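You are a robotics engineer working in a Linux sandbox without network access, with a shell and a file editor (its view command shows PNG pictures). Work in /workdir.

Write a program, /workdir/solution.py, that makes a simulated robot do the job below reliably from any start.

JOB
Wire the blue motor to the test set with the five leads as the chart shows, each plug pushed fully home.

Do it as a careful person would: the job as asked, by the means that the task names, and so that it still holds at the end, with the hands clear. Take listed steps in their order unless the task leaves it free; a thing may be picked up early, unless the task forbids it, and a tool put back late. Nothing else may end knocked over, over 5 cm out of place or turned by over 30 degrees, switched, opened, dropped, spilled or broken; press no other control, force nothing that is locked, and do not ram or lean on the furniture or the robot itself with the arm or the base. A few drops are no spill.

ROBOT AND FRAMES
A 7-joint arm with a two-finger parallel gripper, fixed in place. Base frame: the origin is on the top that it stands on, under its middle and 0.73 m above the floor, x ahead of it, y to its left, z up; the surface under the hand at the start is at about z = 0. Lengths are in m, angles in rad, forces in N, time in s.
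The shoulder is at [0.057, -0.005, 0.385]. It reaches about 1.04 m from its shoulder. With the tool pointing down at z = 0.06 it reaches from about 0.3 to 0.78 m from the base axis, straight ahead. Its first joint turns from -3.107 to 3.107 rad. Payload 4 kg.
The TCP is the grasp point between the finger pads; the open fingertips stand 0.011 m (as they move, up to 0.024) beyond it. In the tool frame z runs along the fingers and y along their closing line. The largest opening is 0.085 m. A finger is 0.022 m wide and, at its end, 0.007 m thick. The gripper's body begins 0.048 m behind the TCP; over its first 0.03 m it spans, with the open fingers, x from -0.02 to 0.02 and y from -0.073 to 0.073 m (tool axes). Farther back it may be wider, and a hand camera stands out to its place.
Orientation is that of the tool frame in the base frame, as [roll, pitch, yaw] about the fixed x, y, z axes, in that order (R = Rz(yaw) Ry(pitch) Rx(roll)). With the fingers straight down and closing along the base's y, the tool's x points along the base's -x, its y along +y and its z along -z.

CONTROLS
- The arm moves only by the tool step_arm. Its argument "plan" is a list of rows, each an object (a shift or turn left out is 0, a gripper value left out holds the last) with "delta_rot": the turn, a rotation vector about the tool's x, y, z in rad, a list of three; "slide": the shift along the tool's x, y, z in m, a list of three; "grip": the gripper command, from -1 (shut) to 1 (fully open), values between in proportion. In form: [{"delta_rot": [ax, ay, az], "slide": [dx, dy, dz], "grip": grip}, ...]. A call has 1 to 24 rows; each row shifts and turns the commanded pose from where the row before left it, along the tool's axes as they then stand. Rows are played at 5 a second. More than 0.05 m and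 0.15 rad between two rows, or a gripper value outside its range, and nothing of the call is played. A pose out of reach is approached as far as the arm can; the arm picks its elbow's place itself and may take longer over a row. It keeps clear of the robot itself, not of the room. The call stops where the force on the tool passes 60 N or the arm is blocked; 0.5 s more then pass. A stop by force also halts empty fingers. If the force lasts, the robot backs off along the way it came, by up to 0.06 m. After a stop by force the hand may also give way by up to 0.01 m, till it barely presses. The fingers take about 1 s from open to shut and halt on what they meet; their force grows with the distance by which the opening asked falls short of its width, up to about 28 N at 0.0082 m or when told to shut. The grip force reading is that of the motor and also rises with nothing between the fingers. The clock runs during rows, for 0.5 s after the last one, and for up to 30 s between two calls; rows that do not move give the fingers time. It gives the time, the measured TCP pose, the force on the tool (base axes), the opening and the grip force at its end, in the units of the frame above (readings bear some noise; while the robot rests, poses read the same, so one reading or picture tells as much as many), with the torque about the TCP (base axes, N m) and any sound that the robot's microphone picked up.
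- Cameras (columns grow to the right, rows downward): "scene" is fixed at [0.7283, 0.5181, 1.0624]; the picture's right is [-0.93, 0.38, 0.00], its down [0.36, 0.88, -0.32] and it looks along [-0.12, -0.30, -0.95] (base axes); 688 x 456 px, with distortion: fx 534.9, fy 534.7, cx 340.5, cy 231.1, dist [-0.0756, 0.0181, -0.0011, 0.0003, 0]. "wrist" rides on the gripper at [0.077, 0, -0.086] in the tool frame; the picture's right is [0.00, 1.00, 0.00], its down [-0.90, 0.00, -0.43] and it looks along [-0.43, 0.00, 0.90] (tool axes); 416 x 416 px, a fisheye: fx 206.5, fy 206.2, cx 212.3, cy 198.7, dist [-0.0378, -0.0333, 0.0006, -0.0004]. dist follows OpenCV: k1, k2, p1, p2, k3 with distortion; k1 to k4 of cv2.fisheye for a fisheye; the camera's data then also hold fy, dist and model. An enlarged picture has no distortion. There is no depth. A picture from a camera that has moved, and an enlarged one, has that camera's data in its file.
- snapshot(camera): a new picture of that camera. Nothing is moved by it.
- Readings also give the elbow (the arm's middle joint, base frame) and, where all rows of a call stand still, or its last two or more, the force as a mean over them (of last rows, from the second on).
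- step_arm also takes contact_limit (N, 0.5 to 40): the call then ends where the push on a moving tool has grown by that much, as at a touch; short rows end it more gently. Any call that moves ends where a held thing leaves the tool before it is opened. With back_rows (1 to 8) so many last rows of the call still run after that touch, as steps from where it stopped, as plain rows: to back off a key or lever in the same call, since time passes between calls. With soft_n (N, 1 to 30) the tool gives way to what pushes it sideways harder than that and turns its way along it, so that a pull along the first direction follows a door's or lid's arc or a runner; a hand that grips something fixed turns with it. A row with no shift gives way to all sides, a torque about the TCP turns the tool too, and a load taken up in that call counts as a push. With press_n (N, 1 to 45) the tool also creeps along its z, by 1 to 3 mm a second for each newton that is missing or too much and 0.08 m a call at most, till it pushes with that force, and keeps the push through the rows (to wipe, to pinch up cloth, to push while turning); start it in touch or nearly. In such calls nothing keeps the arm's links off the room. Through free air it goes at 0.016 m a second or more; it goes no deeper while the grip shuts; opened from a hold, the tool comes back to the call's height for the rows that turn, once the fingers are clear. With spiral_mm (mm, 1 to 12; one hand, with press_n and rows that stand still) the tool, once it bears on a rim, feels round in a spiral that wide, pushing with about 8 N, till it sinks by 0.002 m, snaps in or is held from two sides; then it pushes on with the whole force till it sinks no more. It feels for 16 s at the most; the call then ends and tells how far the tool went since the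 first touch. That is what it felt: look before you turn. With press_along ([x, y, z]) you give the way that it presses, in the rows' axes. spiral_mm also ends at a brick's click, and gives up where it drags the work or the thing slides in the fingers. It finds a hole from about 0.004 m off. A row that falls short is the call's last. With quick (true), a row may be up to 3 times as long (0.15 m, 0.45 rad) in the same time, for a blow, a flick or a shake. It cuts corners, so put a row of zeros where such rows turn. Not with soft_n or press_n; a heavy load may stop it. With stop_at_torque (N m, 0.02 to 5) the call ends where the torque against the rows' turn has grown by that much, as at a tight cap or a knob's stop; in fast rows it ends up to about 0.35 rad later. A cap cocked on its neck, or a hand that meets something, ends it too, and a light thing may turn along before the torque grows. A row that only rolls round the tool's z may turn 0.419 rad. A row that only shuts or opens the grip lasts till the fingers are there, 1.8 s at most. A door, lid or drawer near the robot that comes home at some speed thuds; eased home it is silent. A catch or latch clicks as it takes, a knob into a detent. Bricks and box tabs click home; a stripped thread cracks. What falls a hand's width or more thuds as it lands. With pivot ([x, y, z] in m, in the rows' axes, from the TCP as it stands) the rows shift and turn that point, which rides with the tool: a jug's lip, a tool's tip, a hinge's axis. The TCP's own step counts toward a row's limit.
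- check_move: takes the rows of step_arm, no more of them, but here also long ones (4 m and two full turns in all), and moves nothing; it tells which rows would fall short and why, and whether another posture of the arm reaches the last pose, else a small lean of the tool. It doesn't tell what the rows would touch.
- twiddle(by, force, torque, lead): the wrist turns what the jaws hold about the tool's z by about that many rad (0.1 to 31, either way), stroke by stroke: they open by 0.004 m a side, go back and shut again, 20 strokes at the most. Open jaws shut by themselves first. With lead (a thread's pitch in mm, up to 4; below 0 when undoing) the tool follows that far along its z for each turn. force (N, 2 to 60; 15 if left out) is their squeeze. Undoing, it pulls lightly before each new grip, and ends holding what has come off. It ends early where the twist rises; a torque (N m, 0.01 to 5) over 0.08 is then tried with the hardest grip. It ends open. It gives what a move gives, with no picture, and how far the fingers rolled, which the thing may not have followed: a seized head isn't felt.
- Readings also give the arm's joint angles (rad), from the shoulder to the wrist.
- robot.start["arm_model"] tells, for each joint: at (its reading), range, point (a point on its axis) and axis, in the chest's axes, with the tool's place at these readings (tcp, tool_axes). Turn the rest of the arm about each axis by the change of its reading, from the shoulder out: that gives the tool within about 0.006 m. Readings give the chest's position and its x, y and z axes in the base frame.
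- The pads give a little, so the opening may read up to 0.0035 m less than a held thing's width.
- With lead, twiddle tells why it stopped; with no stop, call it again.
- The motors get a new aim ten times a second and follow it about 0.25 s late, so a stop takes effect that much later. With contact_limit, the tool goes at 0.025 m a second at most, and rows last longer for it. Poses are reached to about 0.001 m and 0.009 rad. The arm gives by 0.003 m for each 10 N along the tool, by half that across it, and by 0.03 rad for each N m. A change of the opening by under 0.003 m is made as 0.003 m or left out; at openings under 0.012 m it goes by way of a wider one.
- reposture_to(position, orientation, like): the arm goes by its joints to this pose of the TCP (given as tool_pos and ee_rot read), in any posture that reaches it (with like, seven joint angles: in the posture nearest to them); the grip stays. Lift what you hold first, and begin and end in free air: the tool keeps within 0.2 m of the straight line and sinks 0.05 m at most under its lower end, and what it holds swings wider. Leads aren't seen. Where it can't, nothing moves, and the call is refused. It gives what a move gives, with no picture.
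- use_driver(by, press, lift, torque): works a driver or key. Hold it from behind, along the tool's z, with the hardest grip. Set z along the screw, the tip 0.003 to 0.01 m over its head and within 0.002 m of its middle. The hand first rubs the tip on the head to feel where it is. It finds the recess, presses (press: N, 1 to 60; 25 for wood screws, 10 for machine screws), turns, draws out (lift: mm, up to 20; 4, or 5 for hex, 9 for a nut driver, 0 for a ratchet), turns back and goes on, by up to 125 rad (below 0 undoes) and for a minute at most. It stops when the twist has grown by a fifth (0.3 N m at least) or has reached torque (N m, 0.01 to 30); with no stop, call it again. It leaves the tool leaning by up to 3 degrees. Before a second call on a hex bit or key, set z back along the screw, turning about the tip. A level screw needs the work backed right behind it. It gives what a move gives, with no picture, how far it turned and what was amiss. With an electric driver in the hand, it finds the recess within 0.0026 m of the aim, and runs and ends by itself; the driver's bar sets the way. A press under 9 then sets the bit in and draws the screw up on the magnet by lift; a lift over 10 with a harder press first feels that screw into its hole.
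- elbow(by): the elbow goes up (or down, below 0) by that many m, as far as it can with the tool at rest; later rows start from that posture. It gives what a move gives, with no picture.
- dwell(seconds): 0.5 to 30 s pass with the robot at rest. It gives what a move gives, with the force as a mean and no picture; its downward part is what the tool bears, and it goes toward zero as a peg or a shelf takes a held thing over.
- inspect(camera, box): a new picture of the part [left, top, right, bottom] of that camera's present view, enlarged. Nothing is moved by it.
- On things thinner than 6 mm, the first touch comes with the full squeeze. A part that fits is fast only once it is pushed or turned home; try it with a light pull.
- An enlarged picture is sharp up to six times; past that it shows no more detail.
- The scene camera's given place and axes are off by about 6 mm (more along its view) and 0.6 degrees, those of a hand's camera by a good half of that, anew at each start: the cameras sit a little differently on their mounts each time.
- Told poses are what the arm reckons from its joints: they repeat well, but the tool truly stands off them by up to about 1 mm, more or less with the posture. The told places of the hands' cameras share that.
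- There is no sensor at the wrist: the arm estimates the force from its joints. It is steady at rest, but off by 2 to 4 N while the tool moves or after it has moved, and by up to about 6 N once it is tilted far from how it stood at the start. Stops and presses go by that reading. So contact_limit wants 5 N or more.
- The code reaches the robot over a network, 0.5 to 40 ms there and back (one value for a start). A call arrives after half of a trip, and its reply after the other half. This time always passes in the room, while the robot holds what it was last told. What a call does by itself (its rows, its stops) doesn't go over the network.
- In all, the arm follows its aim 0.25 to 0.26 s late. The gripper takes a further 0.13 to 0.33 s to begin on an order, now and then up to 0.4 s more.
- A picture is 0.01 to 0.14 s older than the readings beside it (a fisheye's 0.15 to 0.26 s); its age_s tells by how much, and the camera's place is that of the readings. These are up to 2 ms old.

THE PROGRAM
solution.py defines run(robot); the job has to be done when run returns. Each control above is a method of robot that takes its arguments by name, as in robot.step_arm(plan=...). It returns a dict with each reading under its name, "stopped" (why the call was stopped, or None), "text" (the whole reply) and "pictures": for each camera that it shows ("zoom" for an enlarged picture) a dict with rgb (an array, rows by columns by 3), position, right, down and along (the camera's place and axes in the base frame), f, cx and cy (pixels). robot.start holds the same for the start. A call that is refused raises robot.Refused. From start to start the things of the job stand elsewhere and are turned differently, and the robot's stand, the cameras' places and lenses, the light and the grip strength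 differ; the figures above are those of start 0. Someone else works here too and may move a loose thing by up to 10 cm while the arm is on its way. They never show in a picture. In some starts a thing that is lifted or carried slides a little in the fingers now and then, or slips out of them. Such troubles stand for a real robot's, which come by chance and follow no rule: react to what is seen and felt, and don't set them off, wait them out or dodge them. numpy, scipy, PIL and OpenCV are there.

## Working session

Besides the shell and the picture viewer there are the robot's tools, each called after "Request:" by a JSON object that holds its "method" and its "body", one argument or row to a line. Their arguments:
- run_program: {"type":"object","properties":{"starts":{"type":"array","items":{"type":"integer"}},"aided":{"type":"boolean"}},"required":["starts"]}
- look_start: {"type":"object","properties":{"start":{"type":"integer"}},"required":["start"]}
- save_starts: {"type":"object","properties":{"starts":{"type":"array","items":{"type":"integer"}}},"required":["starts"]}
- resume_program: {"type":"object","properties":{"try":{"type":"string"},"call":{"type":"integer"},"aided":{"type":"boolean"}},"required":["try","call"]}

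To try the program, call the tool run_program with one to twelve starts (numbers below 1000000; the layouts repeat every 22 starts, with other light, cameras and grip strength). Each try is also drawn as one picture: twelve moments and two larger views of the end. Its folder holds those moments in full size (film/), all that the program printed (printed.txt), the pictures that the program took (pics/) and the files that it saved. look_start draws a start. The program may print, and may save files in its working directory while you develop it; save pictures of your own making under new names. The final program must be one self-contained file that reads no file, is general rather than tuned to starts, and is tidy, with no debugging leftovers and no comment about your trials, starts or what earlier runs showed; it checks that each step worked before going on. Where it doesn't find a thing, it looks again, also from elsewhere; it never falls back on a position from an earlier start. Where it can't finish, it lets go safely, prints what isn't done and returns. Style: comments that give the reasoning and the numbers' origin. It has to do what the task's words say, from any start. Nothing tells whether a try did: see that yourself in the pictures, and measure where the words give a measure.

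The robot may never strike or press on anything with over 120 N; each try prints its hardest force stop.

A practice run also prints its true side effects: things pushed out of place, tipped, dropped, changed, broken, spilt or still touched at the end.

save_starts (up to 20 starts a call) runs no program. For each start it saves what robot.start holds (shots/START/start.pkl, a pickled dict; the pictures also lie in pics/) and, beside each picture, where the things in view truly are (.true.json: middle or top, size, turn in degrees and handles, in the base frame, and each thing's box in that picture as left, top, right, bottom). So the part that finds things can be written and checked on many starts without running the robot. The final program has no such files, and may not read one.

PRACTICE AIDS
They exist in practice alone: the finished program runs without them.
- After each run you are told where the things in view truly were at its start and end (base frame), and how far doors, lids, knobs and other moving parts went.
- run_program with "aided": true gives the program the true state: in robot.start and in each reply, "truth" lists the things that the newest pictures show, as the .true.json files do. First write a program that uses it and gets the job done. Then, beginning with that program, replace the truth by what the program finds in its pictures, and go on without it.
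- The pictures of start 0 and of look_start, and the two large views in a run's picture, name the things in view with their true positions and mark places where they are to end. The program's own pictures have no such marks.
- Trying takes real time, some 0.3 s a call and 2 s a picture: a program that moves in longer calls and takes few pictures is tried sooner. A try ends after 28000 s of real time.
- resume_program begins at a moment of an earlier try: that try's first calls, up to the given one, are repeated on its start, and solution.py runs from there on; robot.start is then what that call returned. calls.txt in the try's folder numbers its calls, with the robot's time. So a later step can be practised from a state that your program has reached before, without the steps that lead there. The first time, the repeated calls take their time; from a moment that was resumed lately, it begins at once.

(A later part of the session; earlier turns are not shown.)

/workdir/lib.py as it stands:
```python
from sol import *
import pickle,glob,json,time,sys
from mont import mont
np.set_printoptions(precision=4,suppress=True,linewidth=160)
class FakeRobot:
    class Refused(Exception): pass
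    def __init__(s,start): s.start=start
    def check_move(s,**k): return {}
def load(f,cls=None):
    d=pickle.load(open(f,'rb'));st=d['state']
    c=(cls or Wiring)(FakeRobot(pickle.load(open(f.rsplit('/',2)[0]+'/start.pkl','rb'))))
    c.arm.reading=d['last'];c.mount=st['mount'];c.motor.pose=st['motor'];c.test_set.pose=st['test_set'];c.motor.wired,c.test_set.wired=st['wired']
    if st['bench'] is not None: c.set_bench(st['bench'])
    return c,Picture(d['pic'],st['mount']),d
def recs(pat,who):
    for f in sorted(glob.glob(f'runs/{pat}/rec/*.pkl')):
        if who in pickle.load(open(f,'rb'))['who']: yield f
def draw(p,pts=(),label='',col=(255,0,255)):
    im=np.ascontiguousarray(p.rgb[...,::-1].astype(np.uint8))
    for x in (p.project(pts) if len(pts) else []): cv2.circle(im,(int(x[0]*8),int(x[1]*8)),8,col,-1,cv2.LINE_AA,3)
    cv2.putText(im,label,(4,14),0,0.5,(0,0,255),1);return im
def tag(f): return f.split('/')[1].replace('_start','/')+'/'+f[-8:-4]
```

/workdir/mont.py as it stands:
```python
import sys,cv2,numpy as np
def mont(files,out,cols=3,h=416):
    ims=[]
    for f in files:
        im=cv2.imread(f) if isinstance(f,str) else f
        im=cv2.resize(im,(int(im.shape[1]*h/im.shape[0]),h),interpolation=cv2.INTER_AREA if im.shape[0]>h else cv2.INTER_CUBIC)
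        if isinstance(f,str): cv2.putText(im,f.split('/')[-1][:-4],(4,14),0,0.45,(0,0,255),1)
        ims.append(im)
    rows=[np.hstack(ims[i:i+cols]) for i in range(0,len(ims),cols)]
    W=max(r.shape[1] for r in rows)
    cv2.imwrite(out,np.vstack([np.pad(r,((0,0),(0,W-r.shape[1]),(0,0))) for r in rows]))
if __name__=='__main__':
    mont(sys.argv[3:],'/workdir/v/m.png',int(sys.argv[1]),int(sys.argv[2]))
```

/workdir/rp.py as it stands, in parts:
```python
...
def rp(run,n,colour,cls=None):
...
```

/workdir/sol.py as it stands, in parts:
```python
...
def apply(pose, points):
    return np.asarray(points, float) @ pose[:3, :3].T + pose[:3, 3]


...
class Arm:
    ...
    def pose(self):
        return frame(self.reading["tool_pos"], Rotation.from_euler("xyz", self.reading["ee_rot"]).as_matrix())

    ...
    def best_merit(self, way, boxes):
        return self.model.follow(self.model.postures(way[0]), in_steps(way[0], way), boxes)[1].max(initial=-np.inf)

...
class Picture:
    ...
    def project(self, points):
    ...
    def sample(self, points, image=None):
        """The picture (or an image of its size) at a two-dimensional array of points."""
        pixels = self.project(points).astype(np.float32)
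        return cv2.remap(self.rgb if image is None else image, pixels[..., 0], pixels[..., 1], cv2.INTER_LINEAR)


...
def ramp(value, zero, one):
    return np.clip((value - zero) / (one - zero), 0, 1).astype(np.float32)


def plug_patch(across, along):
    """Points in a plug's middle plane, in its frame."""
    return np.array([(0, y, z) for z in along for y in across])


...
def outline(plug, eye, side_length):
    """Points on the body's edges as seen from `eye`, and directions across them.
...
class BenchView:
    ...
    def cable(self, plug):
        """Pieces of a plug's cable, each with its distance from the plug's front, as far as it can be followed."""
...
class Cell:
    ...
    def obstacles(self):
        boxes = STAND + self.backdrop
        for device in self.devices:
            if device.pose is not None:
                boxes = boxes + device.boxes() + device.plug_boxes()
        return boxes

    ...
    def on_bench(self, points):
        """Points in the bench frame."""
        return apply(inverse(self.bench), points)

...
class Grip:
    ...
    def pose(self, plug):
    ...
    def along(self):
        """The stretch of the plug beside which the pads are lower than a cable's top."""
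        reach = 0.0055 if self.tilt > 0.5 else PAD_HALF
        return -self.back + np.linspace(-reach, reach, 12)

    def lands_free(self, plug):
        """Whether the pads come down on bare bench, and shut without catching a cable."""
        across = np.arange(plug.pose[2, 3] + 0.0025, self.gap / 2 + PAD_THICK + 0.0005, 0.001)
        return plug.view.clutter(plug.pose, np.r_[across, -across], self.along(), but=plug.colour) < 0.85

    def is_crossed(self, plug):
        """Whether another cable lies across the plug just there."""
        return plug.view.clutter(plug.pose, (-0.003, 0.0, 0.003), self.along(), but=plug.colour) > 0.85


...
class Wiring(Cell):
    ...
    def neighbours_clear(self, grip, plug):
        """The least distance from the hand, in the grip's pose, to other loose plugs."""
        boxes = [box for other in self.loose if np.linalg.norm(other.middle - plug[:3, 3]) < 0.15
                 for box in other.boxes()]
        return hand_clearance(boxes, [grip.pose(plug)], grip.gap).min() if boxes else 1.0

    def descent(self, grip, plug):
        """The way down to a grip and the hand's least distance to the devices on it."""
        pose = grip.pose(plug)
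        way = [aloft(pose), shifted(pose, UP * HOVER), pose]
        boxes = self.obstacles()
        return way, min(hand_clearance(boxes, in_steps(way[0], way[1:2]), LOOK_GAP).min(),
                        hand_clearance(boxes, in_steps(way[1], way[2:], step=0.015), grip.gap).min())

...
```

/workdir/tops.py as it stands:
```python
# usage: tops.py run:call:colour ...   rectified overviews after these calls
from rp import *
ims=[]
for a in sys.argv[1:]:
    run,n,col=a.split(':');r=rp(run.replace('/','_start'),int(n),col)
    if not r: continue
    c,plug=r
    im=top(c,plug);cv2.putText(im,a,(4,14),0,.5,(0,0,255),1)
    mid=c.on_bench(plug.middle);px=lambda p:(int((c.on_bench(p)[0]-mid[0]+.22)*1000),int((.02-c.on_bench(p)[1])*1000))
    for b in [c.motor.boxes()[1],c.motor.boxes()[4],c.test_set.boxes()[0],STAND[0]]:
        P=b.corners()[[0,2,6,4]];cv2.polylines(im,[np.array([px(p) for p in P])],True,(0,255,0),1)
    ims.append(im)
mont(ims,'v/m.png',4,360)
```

View /workdir/v/m.png

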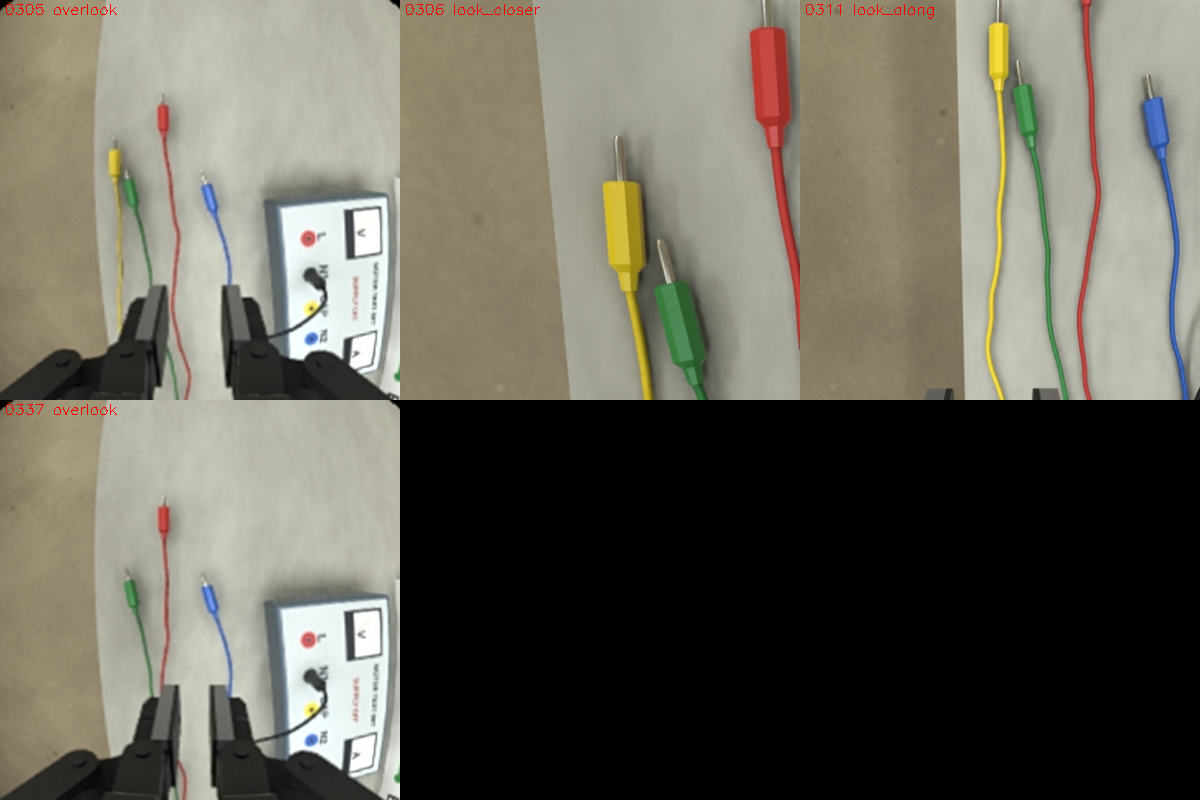

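```bash
cd /workdir; cat rp.py; cat > t.py <<'E'
from rp import *
for run,n,col in [('018_start34',296,'yellow'),('018_start22',164,'yellow'),('018_start23',162,'yellow'),('018_start22',306,'green'),('018_start26',275,'green'),('018_start34',892,'green'),('018_start25',364,'blue'),('018_start28',381,'blue')]:
    c,plug=rp(run,n,col)
    print(run,col,c.on_bench(plug.middle).round(3),np.linalg.norm(plug.middle).round(2))
    for g in BODY_GRIPS:
        if g.flip or g.roll or g.floor or not (g.tilt in (0,rad(20),rad(35),rad(48))): continue
        way,room=c.descent(g,plug.pose)
        print('  ',g.back,round(np.degrees(g.tilt)),int(g.lands_free(plug)),int(g.is_crossed(plug)),round(1000*c.neighbours_clear(g,plug.pose)),round(c.arm.best_merit(way,c.obstacles()+[BENCH]),2),end=';')
    print()
E
python t.py; python tops.py 018/34:296:yellow 018/22:164:yellow 018/23:162:yellow 018/22:306:green 018/26:275:green 018/34:892:green 018/25:364:blue 018/28:381:blue
```

```text
# replay find_plug from records: rp(run, call number of the ===== line)
from lib import *
def rp(run,n,colour,cls=None):
    fs=[f for f in sorted(glob.glob(f'runs/{run}/rec/*.pkl')) if int(f[-8:-4])>n]
    ov=None
    for f in fs:
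        who=pickle.load(open(f,'rb'))['who']
        if 'overlook' in who: ov=f
        elif 'find_plug/look_closer' in who:
            c,p,d=load(ov,cls);eye=p.pose[:3,3]
            ray=p.pose[:3,:3]@[0,-np.sin(rad(15)),np.cos(rad(15))];centre=eye-ray*eye[2]/ray[2]
            c.overview=c.bench_view(p,centre,.36);c.loose=c.overview.plugs()
            c2,p2,_=load(f,cls);c.arm.reading=c2.arm.reading;c.enlarge=lambda pts:p2
            mid=p2.pose[:3,3]-p2.pose[:3,2]*p2.pose[2,3]/p2.pose[2,2]
            plug=min((x for x in c.loose if x.colour==colour),key=lambda x:np.linalg.norm(x.middle-mid),default=None)
            if plug is None: print('none',run,n);return
            c.loose.remove(plug);seen=c.look_closer(plug)
            if seen: return c,seen
def top(c,plug,marks=()):
    mid=c.on_bench(plug.middle);g=plane_grid(c.bench@frame((mid[0],-.16,.004)),.22,.18,.001)[::-1]
    im=np.ascontiguousarray(c.overview.picture.sample(g)[...,::-1].astype(np.uint8))
    px=lambda p:(int((c.on_bench(p)[0]-mid[0]+.22)*1000),int((.02-c.on_bench(p)[1])*1000))
    for m in [plug.pose]+list(marks): cv2.arrowedLine(im,px(apply(m,(0,0,-.04))),px(apply(m,(0,0,.016))),(255,0,255) if m is plug.pose else (255,255,0),1)
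    return im
018_start34 yellow [ 0.157 -0.032  0.006] 0.91
   0.015 0 0 0 0 -inf;   0.023 0 0 0 0 -inf;   0.008 0 0 0 3 -inf;   0.015 20 0 0 0 -inf;   0.023 20 0 0 -1 -inf;   0.008 20 0 0 3 -inf;   0.015 35 0 0 -1 0.52;   0.023 35 0 0 0 0.67;   0.008 35 0 0 5 0.36;   0.015 48 0 0 0 1.0;   0.023 48 0 0 0 1.0;   0.008 48 0 0 4 1.0;
018_start22 yellow [ 0.132 -0.04   0.006] 0.86
   0.015 0 0 0 -3 -inf;   0.023 0 0 0 -3 -inf;   0.008 0 0 1 -3 -inf;   0.015 20 0 0 -4 0.4;   0.023 20 0 0 -5 0.58;   0.008 20 0 1 -4 0.19;   0.015 35 0 0 -5 1.0;   0.023 35 0 0 -5 1.0;   0.008 35 0 0 -5 1.0;   0.015 48 0 0 -5 1.0;   0.023 48 0 0 -5 1.0;   0.008 48 0 0 -6 1.0;
018_start23 yellow [ 0.18  -0.038  0.006] 0.92
   0.015 0 0 0 34 -inf;   0.023 0 0 0 31 -inf;   0.008 0 0 0 28 -inf;   0.015 20 0 0 35 -inf;   0.023 20 0 0 29 -inf;   0.008 20 0 0 30 -inf;   0.015 35 0 0 29 0.56;   0.023 35 0 0 24 0.7;   0.008 35 0 0 28 0.41;   0.015 48 0 0 23 1.0;   0.023 48 0 0 17 1.0;   0.008 48 0 0 27 1.0;
018_start22 green [ 0.126 -0.059  0.006] 0.84
   0.015 0 0 0 35 -inf;   0.023 0 0 0 34 -inf;   0.008 0 0 1 31 -inf;   0.015 20 0 0 31 0.82;   0.023 20 0 0 30 0.96;   0.008 20 0 1 29 0.69;   0.015 35 0 0 27 1.0;   0.023 35 0 0 25 1.0;   0.008 35 0 0 27 1.0;   0.015 48 0 0 21 1.0;   0.023 48 0 0 21 1.0;   0.008 48 0 0 22 1.0;
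018_start26 green [ 0.145 -0.068  0.006] 0.89
   0.015 0 0 0 33 -inf;   0.023 0 0 0 33 -inf;   0.008 0 0 1 33 -inf;   0.015 20 0 0 33 -inf;   0.023 20 0 0 34 -inf;   0.008 20 0 1 31 -inf;   0.015 35 0 0 30 0.99;   0.023 35 0 0 34 1.0;   0.008 35 0 0 28 0.89;   0.015 48 0 0 29 1.0;   0.023 48 0 0 33 1.0;   0.008 48 0 0 25 1.0;
018_start34 green [ 0.12  -0.051  0.006] 0.87
   0.015 0 0 0 46 -inf;   0.023 0 0 0 46 -inf;   0.008 0 0 1 45 -inf;   0.015 20 0 0 45 -inf;   0.023 20 0 0 46 0.25;   0.008 20 0 1 45 -inf;   0.015 35 0 0 41 1.0;   0.023 35 0 0 42 1.0;   0.008 35 0 0 41 1.0;   0.015 48 0 0 36 1.0;   0.023 48 0 0 37 1.0;   0.008 48 0 0 35 1.0;
018_start25 blue [ 0.136 -0.161  0.007] 0.87
   0.015 0 0 0 71 -inf;   0.023 0 0 0 78 -inf;   0.008 0 0 0 64 -inf;   0.015 20 0 0 71 -inf;   0.023 20 0 0 78 -inf;   0.008 20 0 0 64 -inf;   0.015 35 0 0 68 1.0;   0.023 35 0 0 76 1.0;   0.008 35 0 0 61 1.0;   0.015 48 0 0 69 1.0;   0.023 48 0 0 76 0.99;   0.008 48 0 0 62 1.0;
018_start28 blue [ 0.128 -0.146  0.006] 0.8
   0.015 0 0 0 0 -inf;   0.023 0 0 0 7 -inf;   0.008 0 0 1 0 -inf;   0.015 20 0 0 0 1.0;   0.023 20 0 0 6 1.0;   0.008 20 0 1 0 1.0;   0.015 35 0 0 2 1.0;   0.023 35 0 0 5 1.0;   0.008 35 0 0 0 1.0;   0.015 48 0 0 2 0.94;   0.023 48 0 0 8 0.93;   0.008 48 0 0 -1 0.96;
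```

View /workdir/v/m.png

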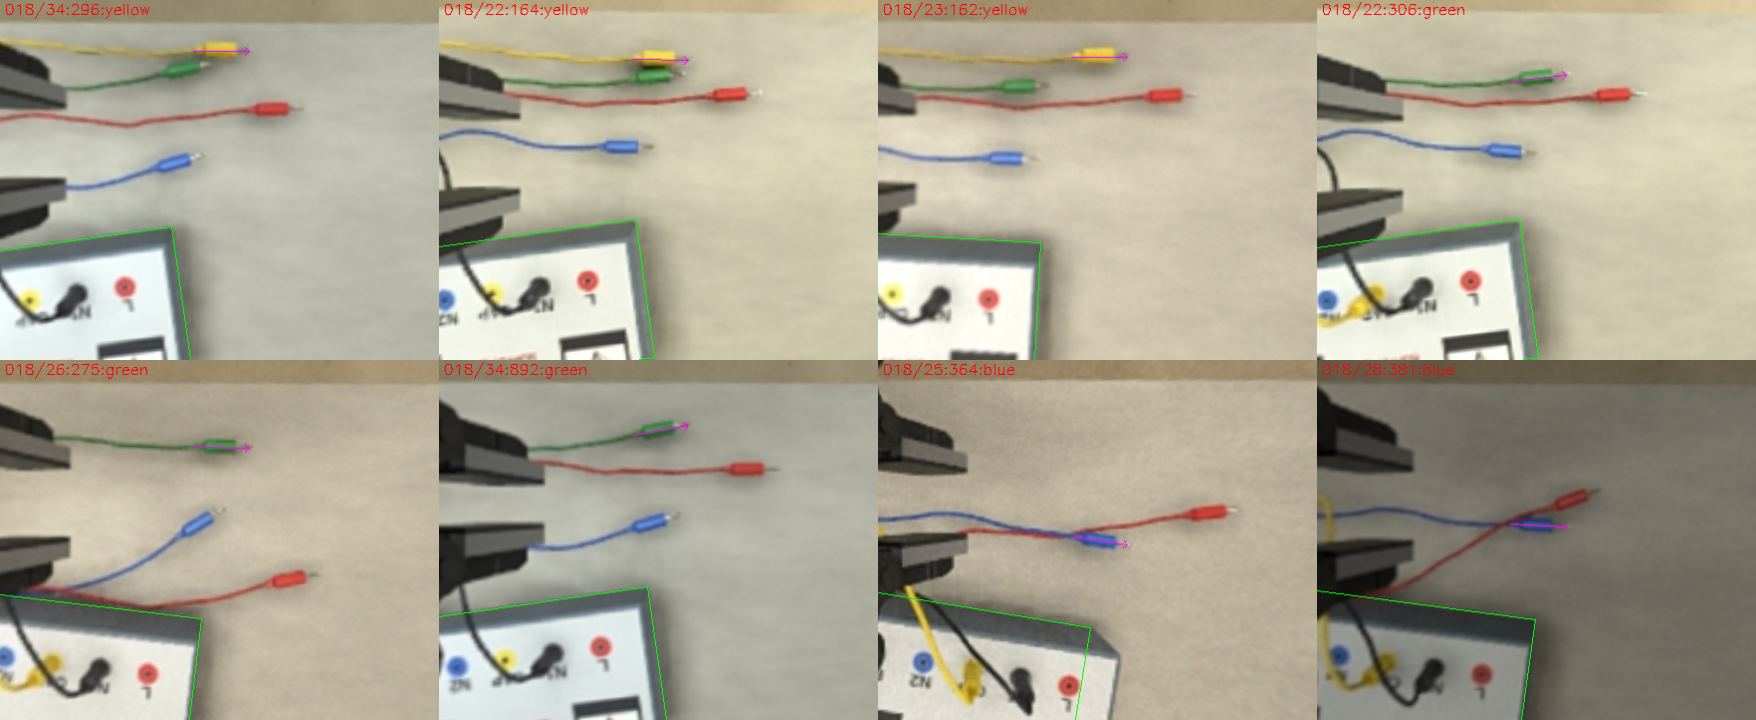

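```bash
cd /workdir; cat > t.py <<'E'
from rp import *
ims=[];ms=[]
for run,n,col in [('018_start34',296,'yellow'),('018_start23',162,'yellow'),('018_start22',306,'green'),('018_start26',275,'green'),('018_start34',892,'green')]:
    c,plug=rp(run,n,col);p=plug.view.picture
    ims.append(draw(p,apply(plug.pose,outline(plug.pose,p.pose[:3,3],BODY)[0])))
    g=FINE_GRIPS[3];across=np.arange(0.009, g.gap / 2 + PAD_THICK + 0.0005, 0.001)
    m=np.dstack([plug.view.paint['black'],plug.view.paint[col],np.max([v for k,v in plug.view.paint.items() if k not in(col,'black')],0)])*255
    m=np.ascontiguousarray(m.astype(np.uint8))
    for x in p.project(apply(plug.pose,plug_patch(np.r_[across,-across],g.along()))): cv2.circle(m,(int(x[0]),int(x[1])),0,(255,255,255))
    ms.append(m)
mont(ims+ms,'v/m.png',5,340)
E
python t.py
```

```text
(no output)
```

View /workdir/v/m.png

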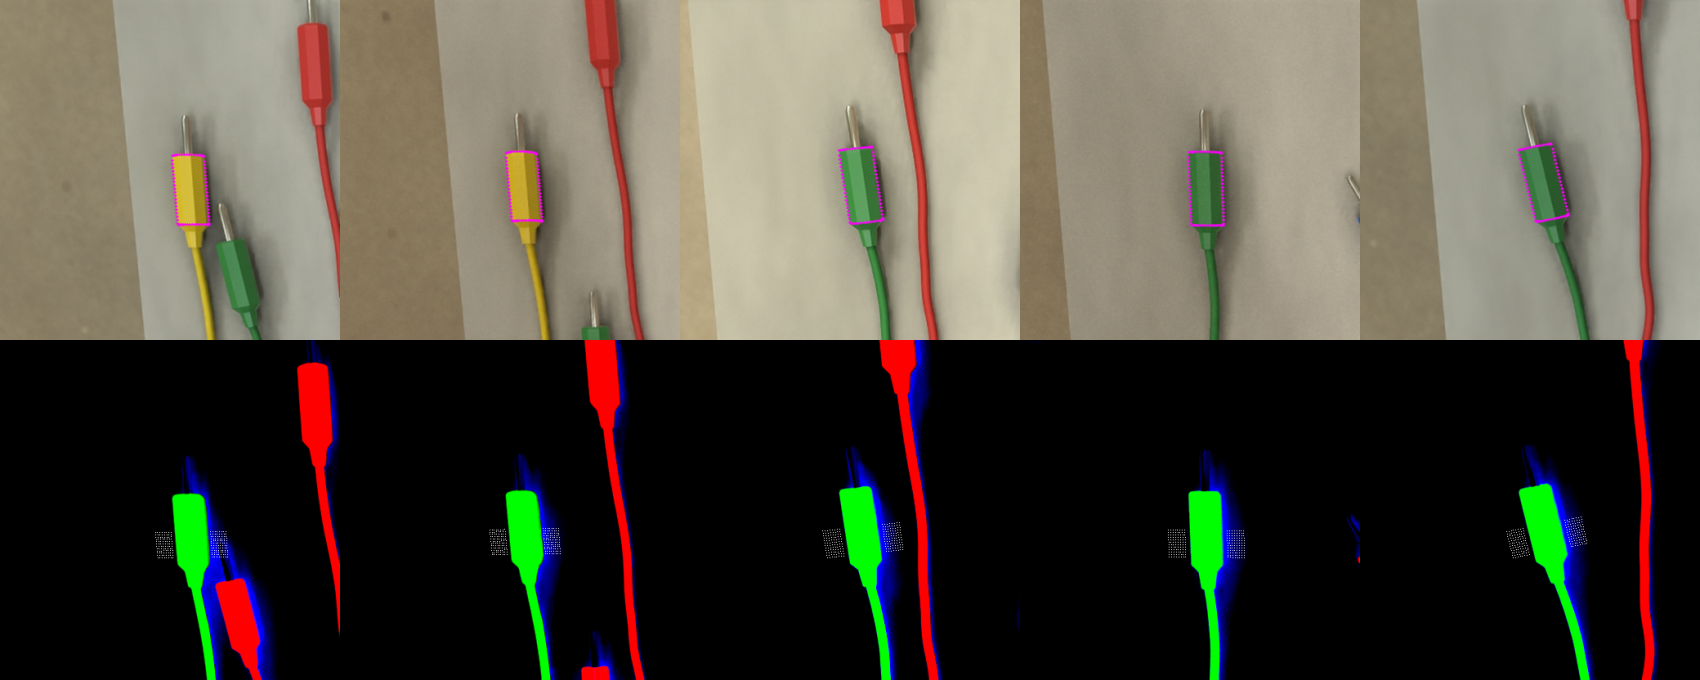

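```bash
cd /workdir; cat > t.py <<'E'
from rp import *
import re
def darkness(view):
    picture=view.picture
    colours = picture.sample(view.grid)[view.in_sight]
    colours = colours[np.argsort(colours.sum(1))]
    white = np.median(colours[len(colours) * 7 // 10:len(colours) * 19 // 20], axis=0)
    red, green, blue = np.log((cv2.GaussianBlur(picture.rgb, (0, 0), 0.6) + 4) / (white + 4)).transpose(2, 0, 1)
    tint = (2 * red - green - blue) / np.sqrt(6) + 1j * (green - blue) / np.sqrt(2)
    return (-(red + green + blue) / 3 * ramp(np.abs(tint), 0.33, 0.2)).astype(np.float32)
for run in sorted(glob.glob('runs/018_start2[235678]')+glob.glob('runs/018_start34')):
    n=0;r=[];b=[]
    for l in open(run+'/log.txt'):
        if l[0].isdigit(): n=int(l.split()[0])
        elif l.startswith('DBG =====') and 'END' not in l:
            col=l.split()[2]
            if run.endswith('34') and 320<n<890 or n>1050: continue
            x=rp(run[5:],n,col)
            if not x: continue
            c,plug=x;d=darkness(plug.view);p=plug.view.picture
            across=np.arange(.009,.0185,.001)
            r.append(round(float(p.sample(apply(plug.pose,plug_patch(np.r_[across,-across],np.linspace(-.03,0,20)))[None],d).max()),2))
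            if col=='black':
                b.append([round(float(p.sample(apply(q.pose,plug_patch(np.linspace(-.003,.003,13),[0]))[None],d).max()),2) for _,q in plug.view.cable(plug)][:3])
    print(run[5:],r,b)
E
python t.py
```

```text
018_start22 [0.51, 0.66, 1.26, 0.49, 0.64, 0.91, 0.64, 0.35, 0.46, 0.31, 0.68, 0.59, 0.38] [[1.54, 1.54, 1.53], [1.63, 1.56, 1.58]]
018_start23 [0.33, 0.32, 0.92, 0.37, 0.57, 0.63, 0.33, 0.35, 0.31, 0.38, 0.34] [[1.34, 1.36, 1.3], [1.39, 1.39, 1.38]]
018_start25 [0.49, 0.45, 0.66, 0.64, 0.57, 0.37, 0.56, 0.46, 1.31, 0.3, 0.35, 0.32, 0.43, 0.33] [[1.64, 1.5, 1.54], [1.53, 1.57, 1.5]]
018_start26 [0.28, 0.28, 0.68, 0.57, 0.83, 0.69, 0.51, 0.28, 0.3, 0.32, 0.36, 0.41, 0.37] [[1.49, 1.5, 1.4], [1.49, 1.5, 1.4]]
018_start27 [0.31, 0.36, 0.41, 0.58, 0.6, 0.27, 0.53, 0.75, 0.45, 0.39] [[1.44, 1.44, 1.5], [1.51, 1.45, 1.48]]
018_start28 [0.42, 0.24, 0.73, 0.63, 0.5, 0.57, 0.29, 0.69, 0.29, 0.27, 0.4, 0.28] [[1.56, 1.57, 1.63], [1.46, 1.45, 1.42], [1.45, 1.51, 1.51]]
018_start34 [0.41, 0.88, 0.33, 0.38, 0.32, 0.64, 0.96, 0.9, 0.33, 0.34, 0.35] [[1.43, 1.47, 1.47], [1.27, 1.32, 1.27], [1.38, 1.44, 1.46], [1.39, 1.4, 1.44], [1.37, 1.48, 1.37], [1.5, 1.58, 1.53]]
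```

```bash
cd /workdir; grep -n "peel True" -B1 runs/018_start35/log.txt | grep -v "^--" | sed -n 33,50p | cut -c1-330; tail -12 runs/018_start35/log.txt | cut -c1-250; python - <<'E'
from lib import *
fs=[f for f in sorted(glob.glob('runs/018_start35/rec/*.pkl')) if pickle.load(open(f,'rb'))['who']=='']
print(len(fs))
ims=[np.ascontiguousarray(pickle.load(open(f,'rb'))['pic']['rgb'][...,::-1]) for f in (fs[0],fs[1],fs[-2],fs[-1])]
mont(ims,'v/m.png',2,420)
E
```

```text
128-123 step t 159.0 p [0.5368, 0.3806, 0.172] F [-0.3, -1.5, -2.9] gap 0.0137 q [0.9, 1.5, -0.1, 0.0, 0.6, 2.1, -1.9] attempt/play 
129:DBG peel True [-0.078  0.241  0.099] [-0.3 -1.5 -2.9] 0.0137
130-124 step t 159.9 p [0.5391, 0.3794, 0.1739] F [-0.6, -1.5, -4.0] gap 0.0137 q [0.9, 1.5, -0.1, 0.0, 0.6, 2.1, -1.9] attempt/play ['out of reach, approached as far as the arm can: row 2 (row 2: joint 4, 6 at its ']
131:DBG peel True [-0.076  0.24   0.101] [-0.6 -1.5 -4. ] 0.0137
132-125 step t 161.2 p [0.5417, 0.3787, 0.1751] F [-1.4, -2.8, -4.6] gap 0.0137 q [0.9, 1.5, -0.1, 0.0, 0.5, 2.0, -1.9] attempt/play ['out of reach, approached as far as the arm can: row 2 (row 2: joint 4, 6 at its ']
133:DBG peel True [-0.073  0.239  0.102] [-1.4 -2.8 -4.6] 0.0137
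134-126 step t 162.5 p [0.5454, 0.3784, 0.176] F [-0.8, -3.9, -5.1] gap 0.0137 q [0.9, 1.5, 0.0, 0.0, 0.4, 2.0, -1.9] attempt/play ['out of reach, approached as far as the arm can: row 2 (row 2: joint 4, 6 at its ']
135:DBG peel True [-0.07   0.239  0.103] [-0.8 -3.9 -5.1] 0.0137
136-127 step t 163.9 p [0.5476, 0.3784, 0.1781] F [-1.1, -2.2, -4.3] gap 0.0127 q [0.9, 1.5, 0.2, 0.0, 0.3, 2.0, -1.9] attempt/play ['out of reach, approached as far as the arm can: row 2 (row 2: joint 4, 6 at its ']
137:DBG peel True [-0.068  0.239  0.105] [-1.1 -2.2 -4.3] 0.0127
138-128 step t 164.6 p [0.5476, 0.3781, 0.1777] F [-0.9, -2.2, -3.9] gap 0.0127 q [0.9, 1.5, 0.2, 0.0, 0.3, 2.0, -1.9] attempt/play ['out of reach, approached as far as the arm can: row 1 (row 1: joint 4, 6 at its ']
139:DBG peel True [-0.068  0.238  0.104] [-0.9 -2.2 -3.9] 0.0127
141-130 step t 170.2 p [0.5559, 0.378, 0.1773] F [-1.9, -4.3, -5.9] gap 0.0127 q [0.9, 1.5, -0.1, 0.0, 0.5, 2.0, -1.9] attempt/play ['out of reach, approached as far as the arm can: row 1 (row 1: joint 4, 6 at its ']
142:DBG peel True [-0.059  0.238  0.104] [-1.9 -4.3 -5.9] 0.0127
144-132 step t 171.7 p [0.5566, 0.3781, 0.1781] F [-1.5, -4.3, -6.7] gap 0.0127 q [0.9, 1.5, -0.1, 0.0, 0.5, 2.0, -1.9] attempt/play ['out of reach, approached as far as the arm can: row 1 (row 1: joint 4, 6 at its ']
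145:DBG peel True [-0.059  0.239  0.105] [-1.5 -4.3 -6.7] 0.0127
148-135 step t 173.2 p [0.5575, 0.3777, 0.1781] F [-2.0, -4.3, -7.1] gap 0.0127 q [0.9, 1.5, -0.1, 0.0, 0.5, 2.0, -1.9] attempt/play ['out of reach, approached as far as the arm can: row 1 (row 1: joint 4, 6 at its ']
149:DBG peel True [-0.058  0.238  0.105] [-2.  -4.3 -7.1] 0.0127
167 pic zoom f 849.3 
168 step t 201.1 p [0.4737, 0.3636, 0.1575] F [2.0, -0.5, -0.6] gap 0.0131 q [0.9, 1.2, -0.1, 0.8, 0.5, 1.7, -2.2] recover/attempt/play 
169 step t 206.5 p [0.37, 0.3215, 0.1196] F [1.9, 0.6, -0.4] gap 0.0131 q [1.0, 1.0, -0.2, 1.4, 0.6, 1.3, -2.4] recover/attempt/play 
170 step t 212.0 p [0.2703, 0.2713, 0.0803] F [1.5, 0.0, -1.8] gap 0.0131 q [1.3, 0.9, -0.1, 2.1, 1.0, 0.8, -2.7] recover/attempt/play 
171 step t 213.7 p [0.2466, 0.2577, 0.0705] F [4.9, 1.1, -2.4] gap 0.0127 q [1.4, 1.0, -0.1, 2.2, 1.2, 0.7, -2.9] recover/attempt/play 
172 step t 216.3 p [0.2402, 0.2574, 0.0355] F [0.7, 0.9, -0.9] gap 0.0127 q [1.4, 1.0, -0.1, 2.2, 1.2, 0.7, -2.9] recover/lower/attempt/play ['stopped in row 9: the force on the tool changed by as much as was asked; the com']
173 step t 217.4 p [0.2413, 0.2576, 0.0353] F [0.2, 0.7, -2.0] gap 0.0217 q [1.4, 1.0, -0.1, 2.1, 1.2, 0.7, -2.9] recover/let_go/open_to/play 
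174 step t 218.3 p [0.241, 0.2575, 0.0655] F [0.8, 0.9, -3.3] gap 0.0217 q [1.4, 1.0, -0.1, 2.2, 1.2, 0.7, -2.8] recover/let_go/attempt/play 
175 step t 219.9 p [0.242, 0.257, 0.2436] F [1.5, 0.4, -2.7] gap 0.0217 q [1.3, 0.5, -0.3, 2.1, 0.8, 1.1, -2.3] recover/rise/attempt/play 
176 step t 220.6 p [0.2416, 0.2563, 0.2794] F [-0.3, 0.0, -2.2] gap 0.0217 q [1.3, 0.4, -0.3, 2.1, 0.7, 1.1, -2.2] recover/rise/attempt/play 
177 pic zoom f 849.3 
DBG ===== END 0 t 220.6 real 212
13
```

View /workdir/v/m.png

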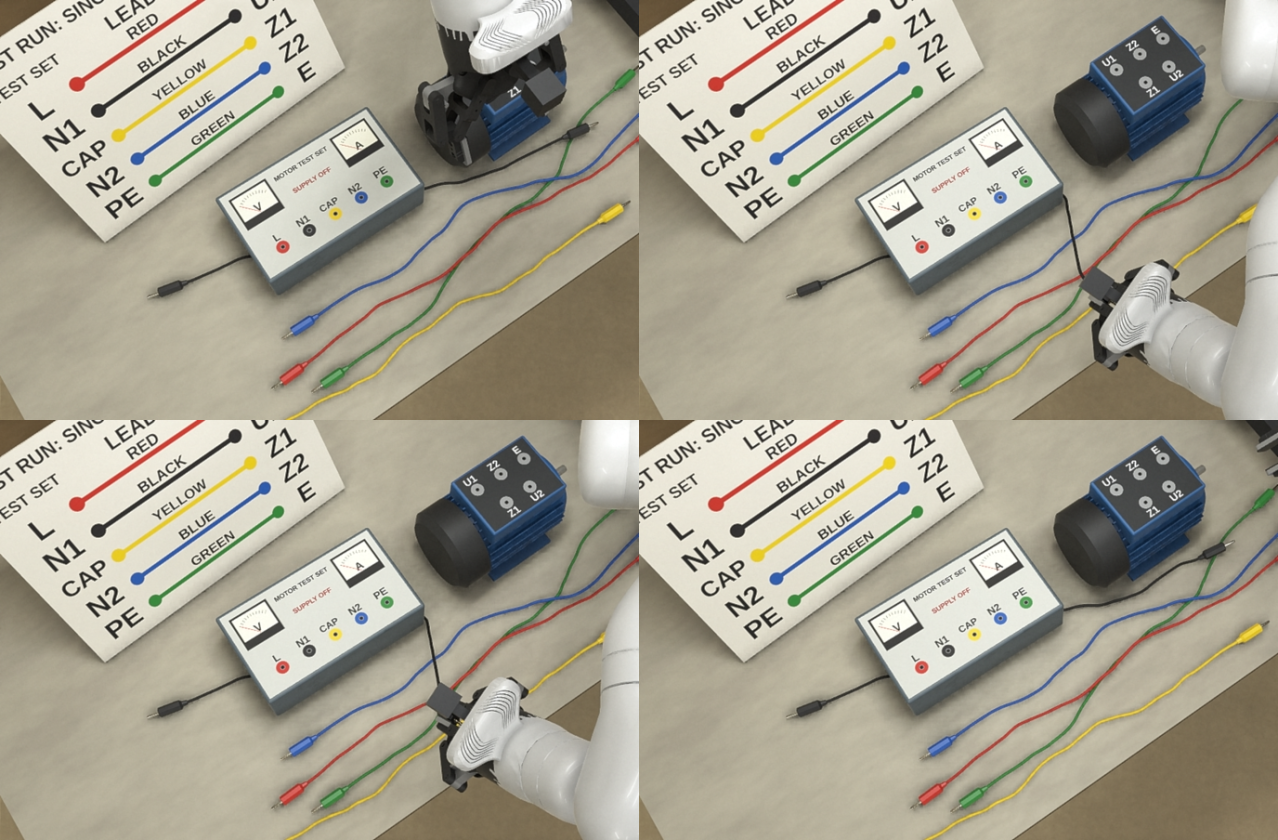

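```bash
cd /workdir; python - <<'E'
from lib import *
ims=[]
for r in ('32','37'):
    fs=[f for f in sorted(glob.glob(f'runs/018_start{r}/rec/*.pkl')) if pickle.load(open(f,'rb'))['who']=='']
    ims.append(np.ascontiguousarray(pickle.load(open(fs[0],'rb'))['pic']['rgb'][...,::-1]))
    fs=[f for f in sorted(glob.glob(f'runs/018_start{r}/rec/*.pkl')) if 'measure_edge' in pickle.load(open(f,'rb'))['who']]
    ims.append(np.ascontiguousarray(pickle.load(open(fs[0],'rb'))['pic']['rgb'][...,::-1]))
for n in (7,10,15):
    st=pickle.load(open(f'shots/{n}/start.pkl','rb'));im=st['pictures']['scene']['rgb'][...,::-1]
    ims.append(np.ascontiguousarray(im[60:340,200:640]))
mont(ims,'v/m.png',4,330)
E
ls runs | tr '\n' ' '
```

```text
003_start0 004_start2 005_start0 006_start0 007_start13 007_start15 008_start15 009_start15 010_start19 011_start10 012_start0 012_start13 012_start20 012_start5 013_start0 013_start20 014_start0 014_start20 014_start5 015_start22 015_start23 015_start24 015_start25 015_start26 015_start27 015_start28 015_start30 015_start31 015_start33 015_start34 015_start36 016_start22 016_start23 016_start26 016_start28 017_start22 017_start25 017_start26 017_start28 017_start30 017_start31 017_start34 017_start36 018_start22 018_start23 018_start25 018_start26 018_start27 018_start28 018_start29 018_start32 018_start34 018_start35 018_start37 018_start54 
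```

View /workdir/v/m.png

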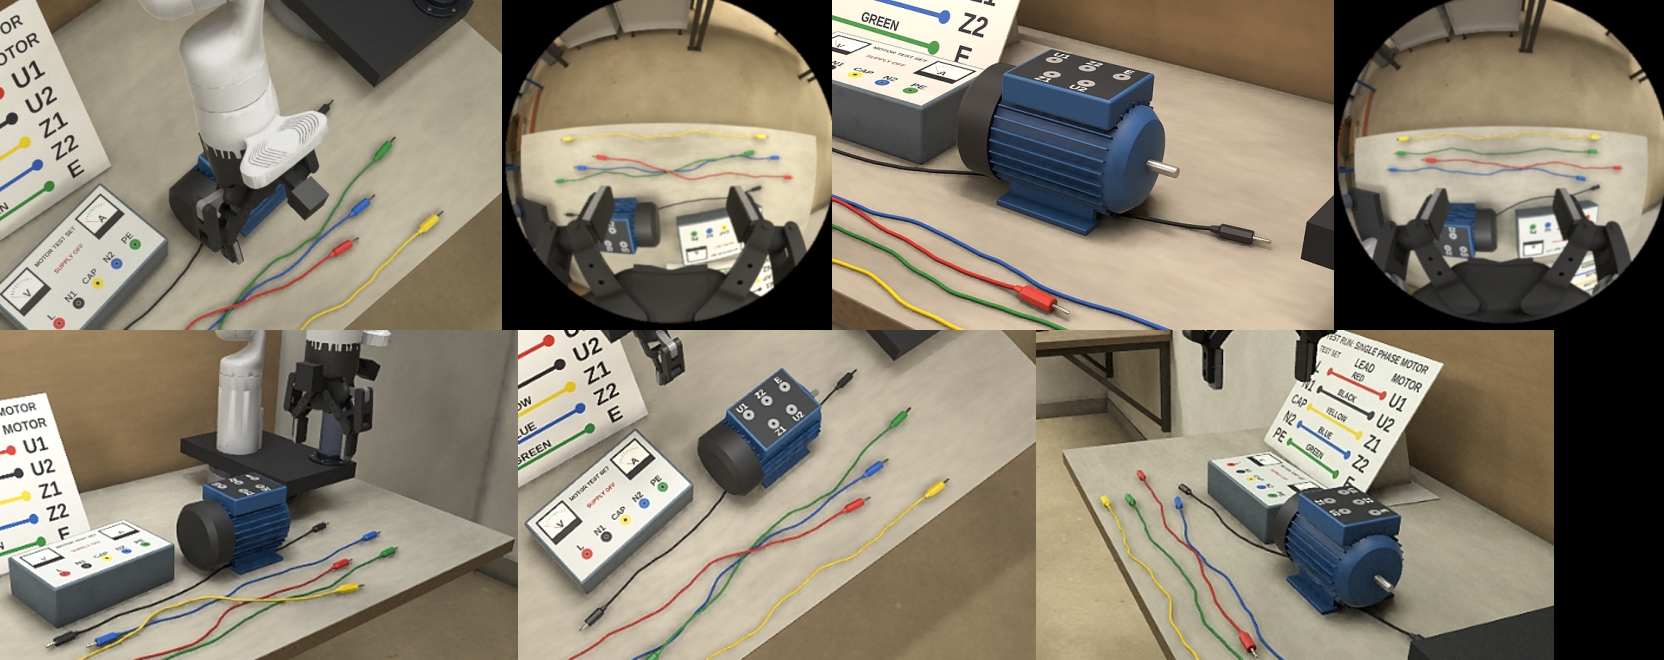

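```bash
cd /workdir; for r in 007_start13 008_start15 009_start15 011_start10 012_start13; do echo "## $r"; ls runs/$r | tr '\n' ' '; echo; tail -14 runs/$r/printed.txt | cut -c1-200; done
```

```text
## 007_start13
calls.txt film film.png p01_sc.png p02_down.png p03_sc.png p04_sc.png pics pics.pkl printed.txt solution.py 
[ 0.3516  1.0099  0.283   0.9476  0.0051  0.7336 -0.5034] True
repost t 7.9 p [0.8391, 0.1186, 0.2275] F [0.6, 2.7, -0.2] T [-0.48, 0.14, -0.03] gap 0.0851 0.1 q [0.358, 1.011, 0.304, 0.949, -0.028, 0.733, -0.485] stop None []
go t 10.1 p [0.8389, 0.1172, 0.0677] F [0.6, 1.7, -1.6] T [-0.3, 0.02, 0.06] gap 0.024 0.1 q [0.37, 1.243, 0.318, 0.988, -0.038, 0.48, -0.548] stop None []
go t 11.6 p [0.8386, 0.1176, 0.0272] F [-0.1, 1.5, -1.2] T [-0.27, 0.01, 0.14] gap 0.024 0.1 q [0.367, 1.312, 0.316, 0.972, -0.047, 0.422, -0.562] stop None []
grip t 13.0 p [0.8385, 0.1184, 0.0277] F [-0.1, 1.0, -0.4] T [-0.21, 0.19, 0.09] gap 0.0131 30.8 q [0.368, 1.311, 0.318, 0.974, -0.047, 0.422, -0.564] stop None ['mean force: [0.04, 1.13, -0.67]']
go t 13.9 p [0.8193, 0.1189, 0.0579] F [1.9, 1.0, 0.6] T [-0.13, 0.25, 0.0] gap 0.0131 30.7 q [0.391, 1.218, 0.319, 1.1, -0.042, 0.389, -0.559] stop None []
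go t 15.3 p [0.8094, 0.1383, 0.0578] F [0.3, 0.0, 0.1] T [0.06, -0.1, 0.33] gap 0.0131 30.7 q [0.438, 1.213, 0.34, 1.122, -0.047, 0.386, -0.592] stop None []
go t 16.7 p [0.7986, 0.1587, 0.0577] F [1.2, 1.7, -0.6] T [-0.2, 0.08, -0.01] gap 0.0131 30.7 q [0.478, 1.208, 0.353, 1.14, -0.054, 0.391, -0.62] stop None []
go t 18.1 p [0.7892, 0.1784, 0.0578] F [1.3, 0.2, -0.2] T [-0.12, 0.19, 0.22] gap 0.0128 31.0 q [0.531, 1.206, 0.38, 1.157, -0.059, 0.387, -0.661] stop None []
go t 19.5 p [0.7789, 0.198, 0.0573] F [0.5, 0.4, -2.5] T [-0.29, -0.13, 0.19] gap 0.0128 30.3 q [0.578, 1.206, 0.401, 1.169, -0.065, 0.391, -0.695] stop None []
go t 20.9 p [0.7683, 0.2157, 0.0557] F [1.1, -2.3, -2.3] T [-0.05, 0.09, 0.24] gap 0.0128 30.5 q [0.623, 1.21, 0.422, 1.178, -0.068, 0.4, -0.728] stop None []
go t 22.5 p [0.7648, 0.2276, 0.0584] F [0.7, -0.4, -1.0] T [-0.22, -0.03, 0.29] gap 0.0131 30.9 q [0.644, 1.208, 0.428, 1.173, -0.07, 0.412, -0.738] stop stopped in row 1: the force on the tool change
go t 24.6 p [0.7615, 0.2209, 0.0893] F [-0.9, -5.6, -8.2] T [-0.52, -0.1, 0.18] gap 0.0131 30.4 q [0.642, 1.148, 0.433, 1.192, -0.063, 0.463, -0.724] stop None []
go t 26.1 p [0.7584, 0.2163, 0.096] F [-0.5, -1.1, -3.8] T [-0.35, -0.02, 0.14] gap 0.0131 31.2 q [0.641, 1.129, 0.433, 1.213, -0.061, 0.463, -0.719] stop stopped in row 2: the force on the tool chang
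## 008_start15
calls.txt film film.png p01_sc.png p02_sc.png pics pics.pkl printed.txt solution.py 
go t 14.6 p [0.8094, 0.2544, 0.0577] F [0.0, -1.6, -0.9] T [0.02, -0.08, -0.06] gap 0.0135 37.5 q [0.424, 1.464, -0.026, 0.367, 0.325, 1.11, -0.33] stop None []
go t 21.5 p [0.7091, 0.3745, 0.0875] F [0.0, -1.2, -0.7] T [0.03, -0.05, -0.02] gap 0.0135 37.3 q [0.653, 1.292, 0.019, 0.677, 0.339, 1.031, -0.597] stop None []
go t 23.2 p [0.7042, 0.3998, 0.1019] F [0.9, -1.8, -1.8] T [0.04, -0.14, 0.02] gap 0.0135 38.2 q [0.684, 1.316, 0.019, 0.569, 0.328, 1.121, -0.597] stop None []
go t 25.6 p [0.6998, 0.4239, 0.1181] F [-0.9, 1.0, -0.8] T [-0.41, -0.26, -0.08] gap 0.0135 38.1 q [0.712, 1.354, 0.017, 0.428, 0.319, 1.229, -0.592] stop None []
go t 27.4 p [0.6947, 0.4497, 0.1328] F [0.0, -2.1, 0.0] T [0.24, -0.17, 0.05] gap 0.0135 37.5 q [0.742, 1.501, 0.017, 0.038, 0.309, 1.478, -0.545] stop None []
go t 28.6 p [0.6937, 0.4521, 0.1342] F [-0.1, -0.1, 1.0] T [-0.02, -0.01, -0.04] gap 0.0135 37.9 q [0.745, 1.504, 0.019, 0.024, 0.309, 1.487, -0.545] stop None ['out of reach, approached as far as the
go t 30.1 p [0.6902, 0.4586, 0.1395] F [0.1, -1.7, 0.2] T [0.02, -0.15, -0.06] gap 0.0135 37.9 q [0.754, 1.497, 0.017, 0.024, 0.307, 1.487, -0.552] stop None ['out of reach, approached as far as the a
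go t 31.4 p [0.6887, 0.4616, 0.1426] F [-0.5, -1.4, 0.1] T [-0.1, -0.2, -0.09] gap 0.0135 37.7 q [0.757, 1.496, 0.019, 0.019, 0.305, 1.492, -0.553] stop None ['out of reach, approached as far as the a
go t 32.6 p [0.6868, 0.465, 0.1445] F [-1.6, -1.4, -0.6] T [-0.06, -0.36, 0.01] gap 0.0135 38.6 q [0.763, 1.494, 0.021, 0.019, 0.304, 1.492, -0.557] stop None ['out of reach, approached as far as the 
go t 34.0 p [0.6853, 0.4682, 0.1469] F [0.2, -0.3, -0.7] T [-0.22, -0.12, -0.13] gap 0.0135 38.3 q [0.768, 1.491, 0.031, 0.021, 0.295, 1.492, -0.56] stop None ['out of reach, approached as far as the 
go t 35.2 p [0.6833, 0.4705, 0.1486] F [-0.8, -2.0, -0.8] T [-0.01, -0.29, 0.0] gap 0.0135 37.7 q [0.773, 1.489, 0.033, 0.019, 0.295, 1.496, -0.564] stop None ['out of reach, approached as far as the 
go t 36.5 p [0.6817, 0.4729, 0.1505] F [-0.2, -0.9, 0.1] T [-0.15, -0.09, -0.08] gap 0.0135 37.8 q [0.777, 1.485, 0.033, 0.019, 0.293, 1.496, -0.565] stop None ['out of reach, approached as far as the
go t 37.8 p [0.6806, 0.4744, 0.1522] F [-1.1, -2.1, -0.1] T [0.11, -0.25, -0.04] gap 0.0135 37.6 q [0.778, 1.484, 0.033, 0.019, 0.293, 1.499, -0.569] stop None ['out of reach, approached as far as the
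go t 39.1 p [0.6786, 0.4772, 0.1544] F [-0.1, -1.7, -1.3] T [0.05, -0.25, 0.04] gap 0.0135 38.4 q [0.784, 1.48, 0.035, 0.019, 0.293, 1.499, -0.572] stop None ['out of reach, approached as far as the a
## 009_start15
calls.txt film film.png log.txt p01_sc.png p02_sc.png pics pics.pkl printed.txt solution.py 
## 011_start10
calls.txt film film.png log.txt p01_sc.png p02_sc.png p03_sc.png p04_sc.png pics pics.pkl printed.txt solution.py 
## 012_start13
calls.txt film film.png log.txt pics printed.txt rec sight.pkl solution.py start.pkl 
```

```bash
cd /workdir; for r in 009_start15 011_start10; do echo "## $r"; tail -9 runs/$r/log.txt | cut -c1-130; done; python - <<'E'
from lib import *
ims=[cv2.imread(f) for f in ['runs/009_start15/p01_sc.png','runs/009_start15/p02_sc.png']+[f'runs/011_start10/p0{i}_sc.png' for i in (1,2,3,4)]]
mont(ims,'v/m.png',3,330)
E
```

```text
## 009_start15
go t 32.8 p [0.6803, 0.4498, 0.1523] F [-1.2, -0.5, -0.1] gap 0.0135 38.4 q [1.283, 1.279, 0.909, 1.616, 0.162, -0.41, -1.138] []
go t 35.0 p [0.6879, 0.458, 0.1698] F [-2.4, -0.5, -1.7] gap 0.0135 37.6 q [1.26, 1.234, 0.885, 1.58, 0.199, -0.358, -1.126] []
go t 36.4 p [0.6958, 0.4655, 0.1894] F [-1.7, -0.8, -1.6] gap 0.0135 37.5 q [1.239, 1.19, 0.862, 1.543, 0.234, -0.307, -1.114] []
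go t 37.8 p [0.7037, 0.4727, 0.21] F [-0.4, 0.5, -0.9] gap 0.0135 37.6 q [1.215, 1.147, 0.833, 1.501, 0.271, -0.25, -1.1] []
go t 39.3 p [0.7124, 0.4775, 0.2281] F [-1.3, -6.3, 0.3] gap 0.0135 38.2 q [1.199, 1.121, 0.819, 1.468, 0.286, -0.213, -1.089] []
go t 40.7 p [0.7161, 0.4833, 0.2402] F [-10.7, -7.8, -7.7] gap 0.0132 38.2 q [1.157, 1.073, 0.749, 1.419, 0.34, -0.129, -1.065] []
go t 42.1 p [0.7205, 0.4873, 0.2554] F [-16.7, -14.1, -10.6] gap 0.0132 37.9 q [1.14, 1.047, 0.719, 1.384, 0.354, -0.077, -1.051] 
go t 44.1 p [0.7257, 0.4838, 0.2405] F [-9.3, -7.0, -3.6] gap 0.0132 38.0 q [1.117, 1.066, 0.7, 1.367, 0.356, -0.07, -1.025] ['sto
## 011_start10
go t 46.1 p [0.8077, 0.4569, 0.1759] F [-1.1, -3.1, 3.6] gap 0.0 23.2 q [0.895, 1.23, 0.576, 1.171, 0.086, -0.161, -0.705] []
go t 47.3 p [0.814, 0.4679, 0.1878] F [-0.9, -2.8, 3.9] gap 0.0 23.4 q [0.89, 1.227, 0.569, 1.121, 0.087, -0.113, -0.703] []
go t 48.6 p [0.8198, 0.4805, 0.2] F [-0.7, -2.4, 3.3] gap 0.0 24.0 q [0.88, 1.225, 0.55, 1.051, 0.098, -0.04, -0.695] []
go t 49.9 p [0.8256, 0.4914, 0.2117] F [-1.7, -2.5, 3.9] gap 0.0 23.4 q [0.866, 1.223, 0.527, 0.99, 0.101, 0.012, -0.688] []
go t 51.3 p [0.832, 0.5038, 0.2239] F [-1.4, -2.5, 3.3] gap 0.0 23.3 q [0.862, 1.234, 0.525, 0.92, 0.101, 0.07, -0.682] []
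go t 52.5 p [0.838, 0.5159, 0.2355] F [-0.7, -2.4, 3.1] gap 0.0 23.6 q [0.845, 1.243, 0.501, 0.829, 0.108, 0.152, -0.665] []
go t 53.8 p [0.8436, 0.5281, 0.2474] F [-1.1, -2.2, 4.7] gap 0.0 23.7 q [0.836, 1.26, 0.496, 0.733, 0.101, 0.229, -0.668] []
go t 55.0 p [0.8493, 0.5394, 0.2596] F [-1.0, -2.8, 2.8] gap 0.0 23.4 q [0.813, 1.276, 0.464, 0.639, 0.103, 0.297, -0.639] []
go t 56.2 p [0.8553, 0.5521, 0.2718] F [-0.6, -1.8, 4.1] gap 0.0 23.3 q [0.799, 1.309, 0.457, 0.511, 0.101, 0.384, -0.628] []
```

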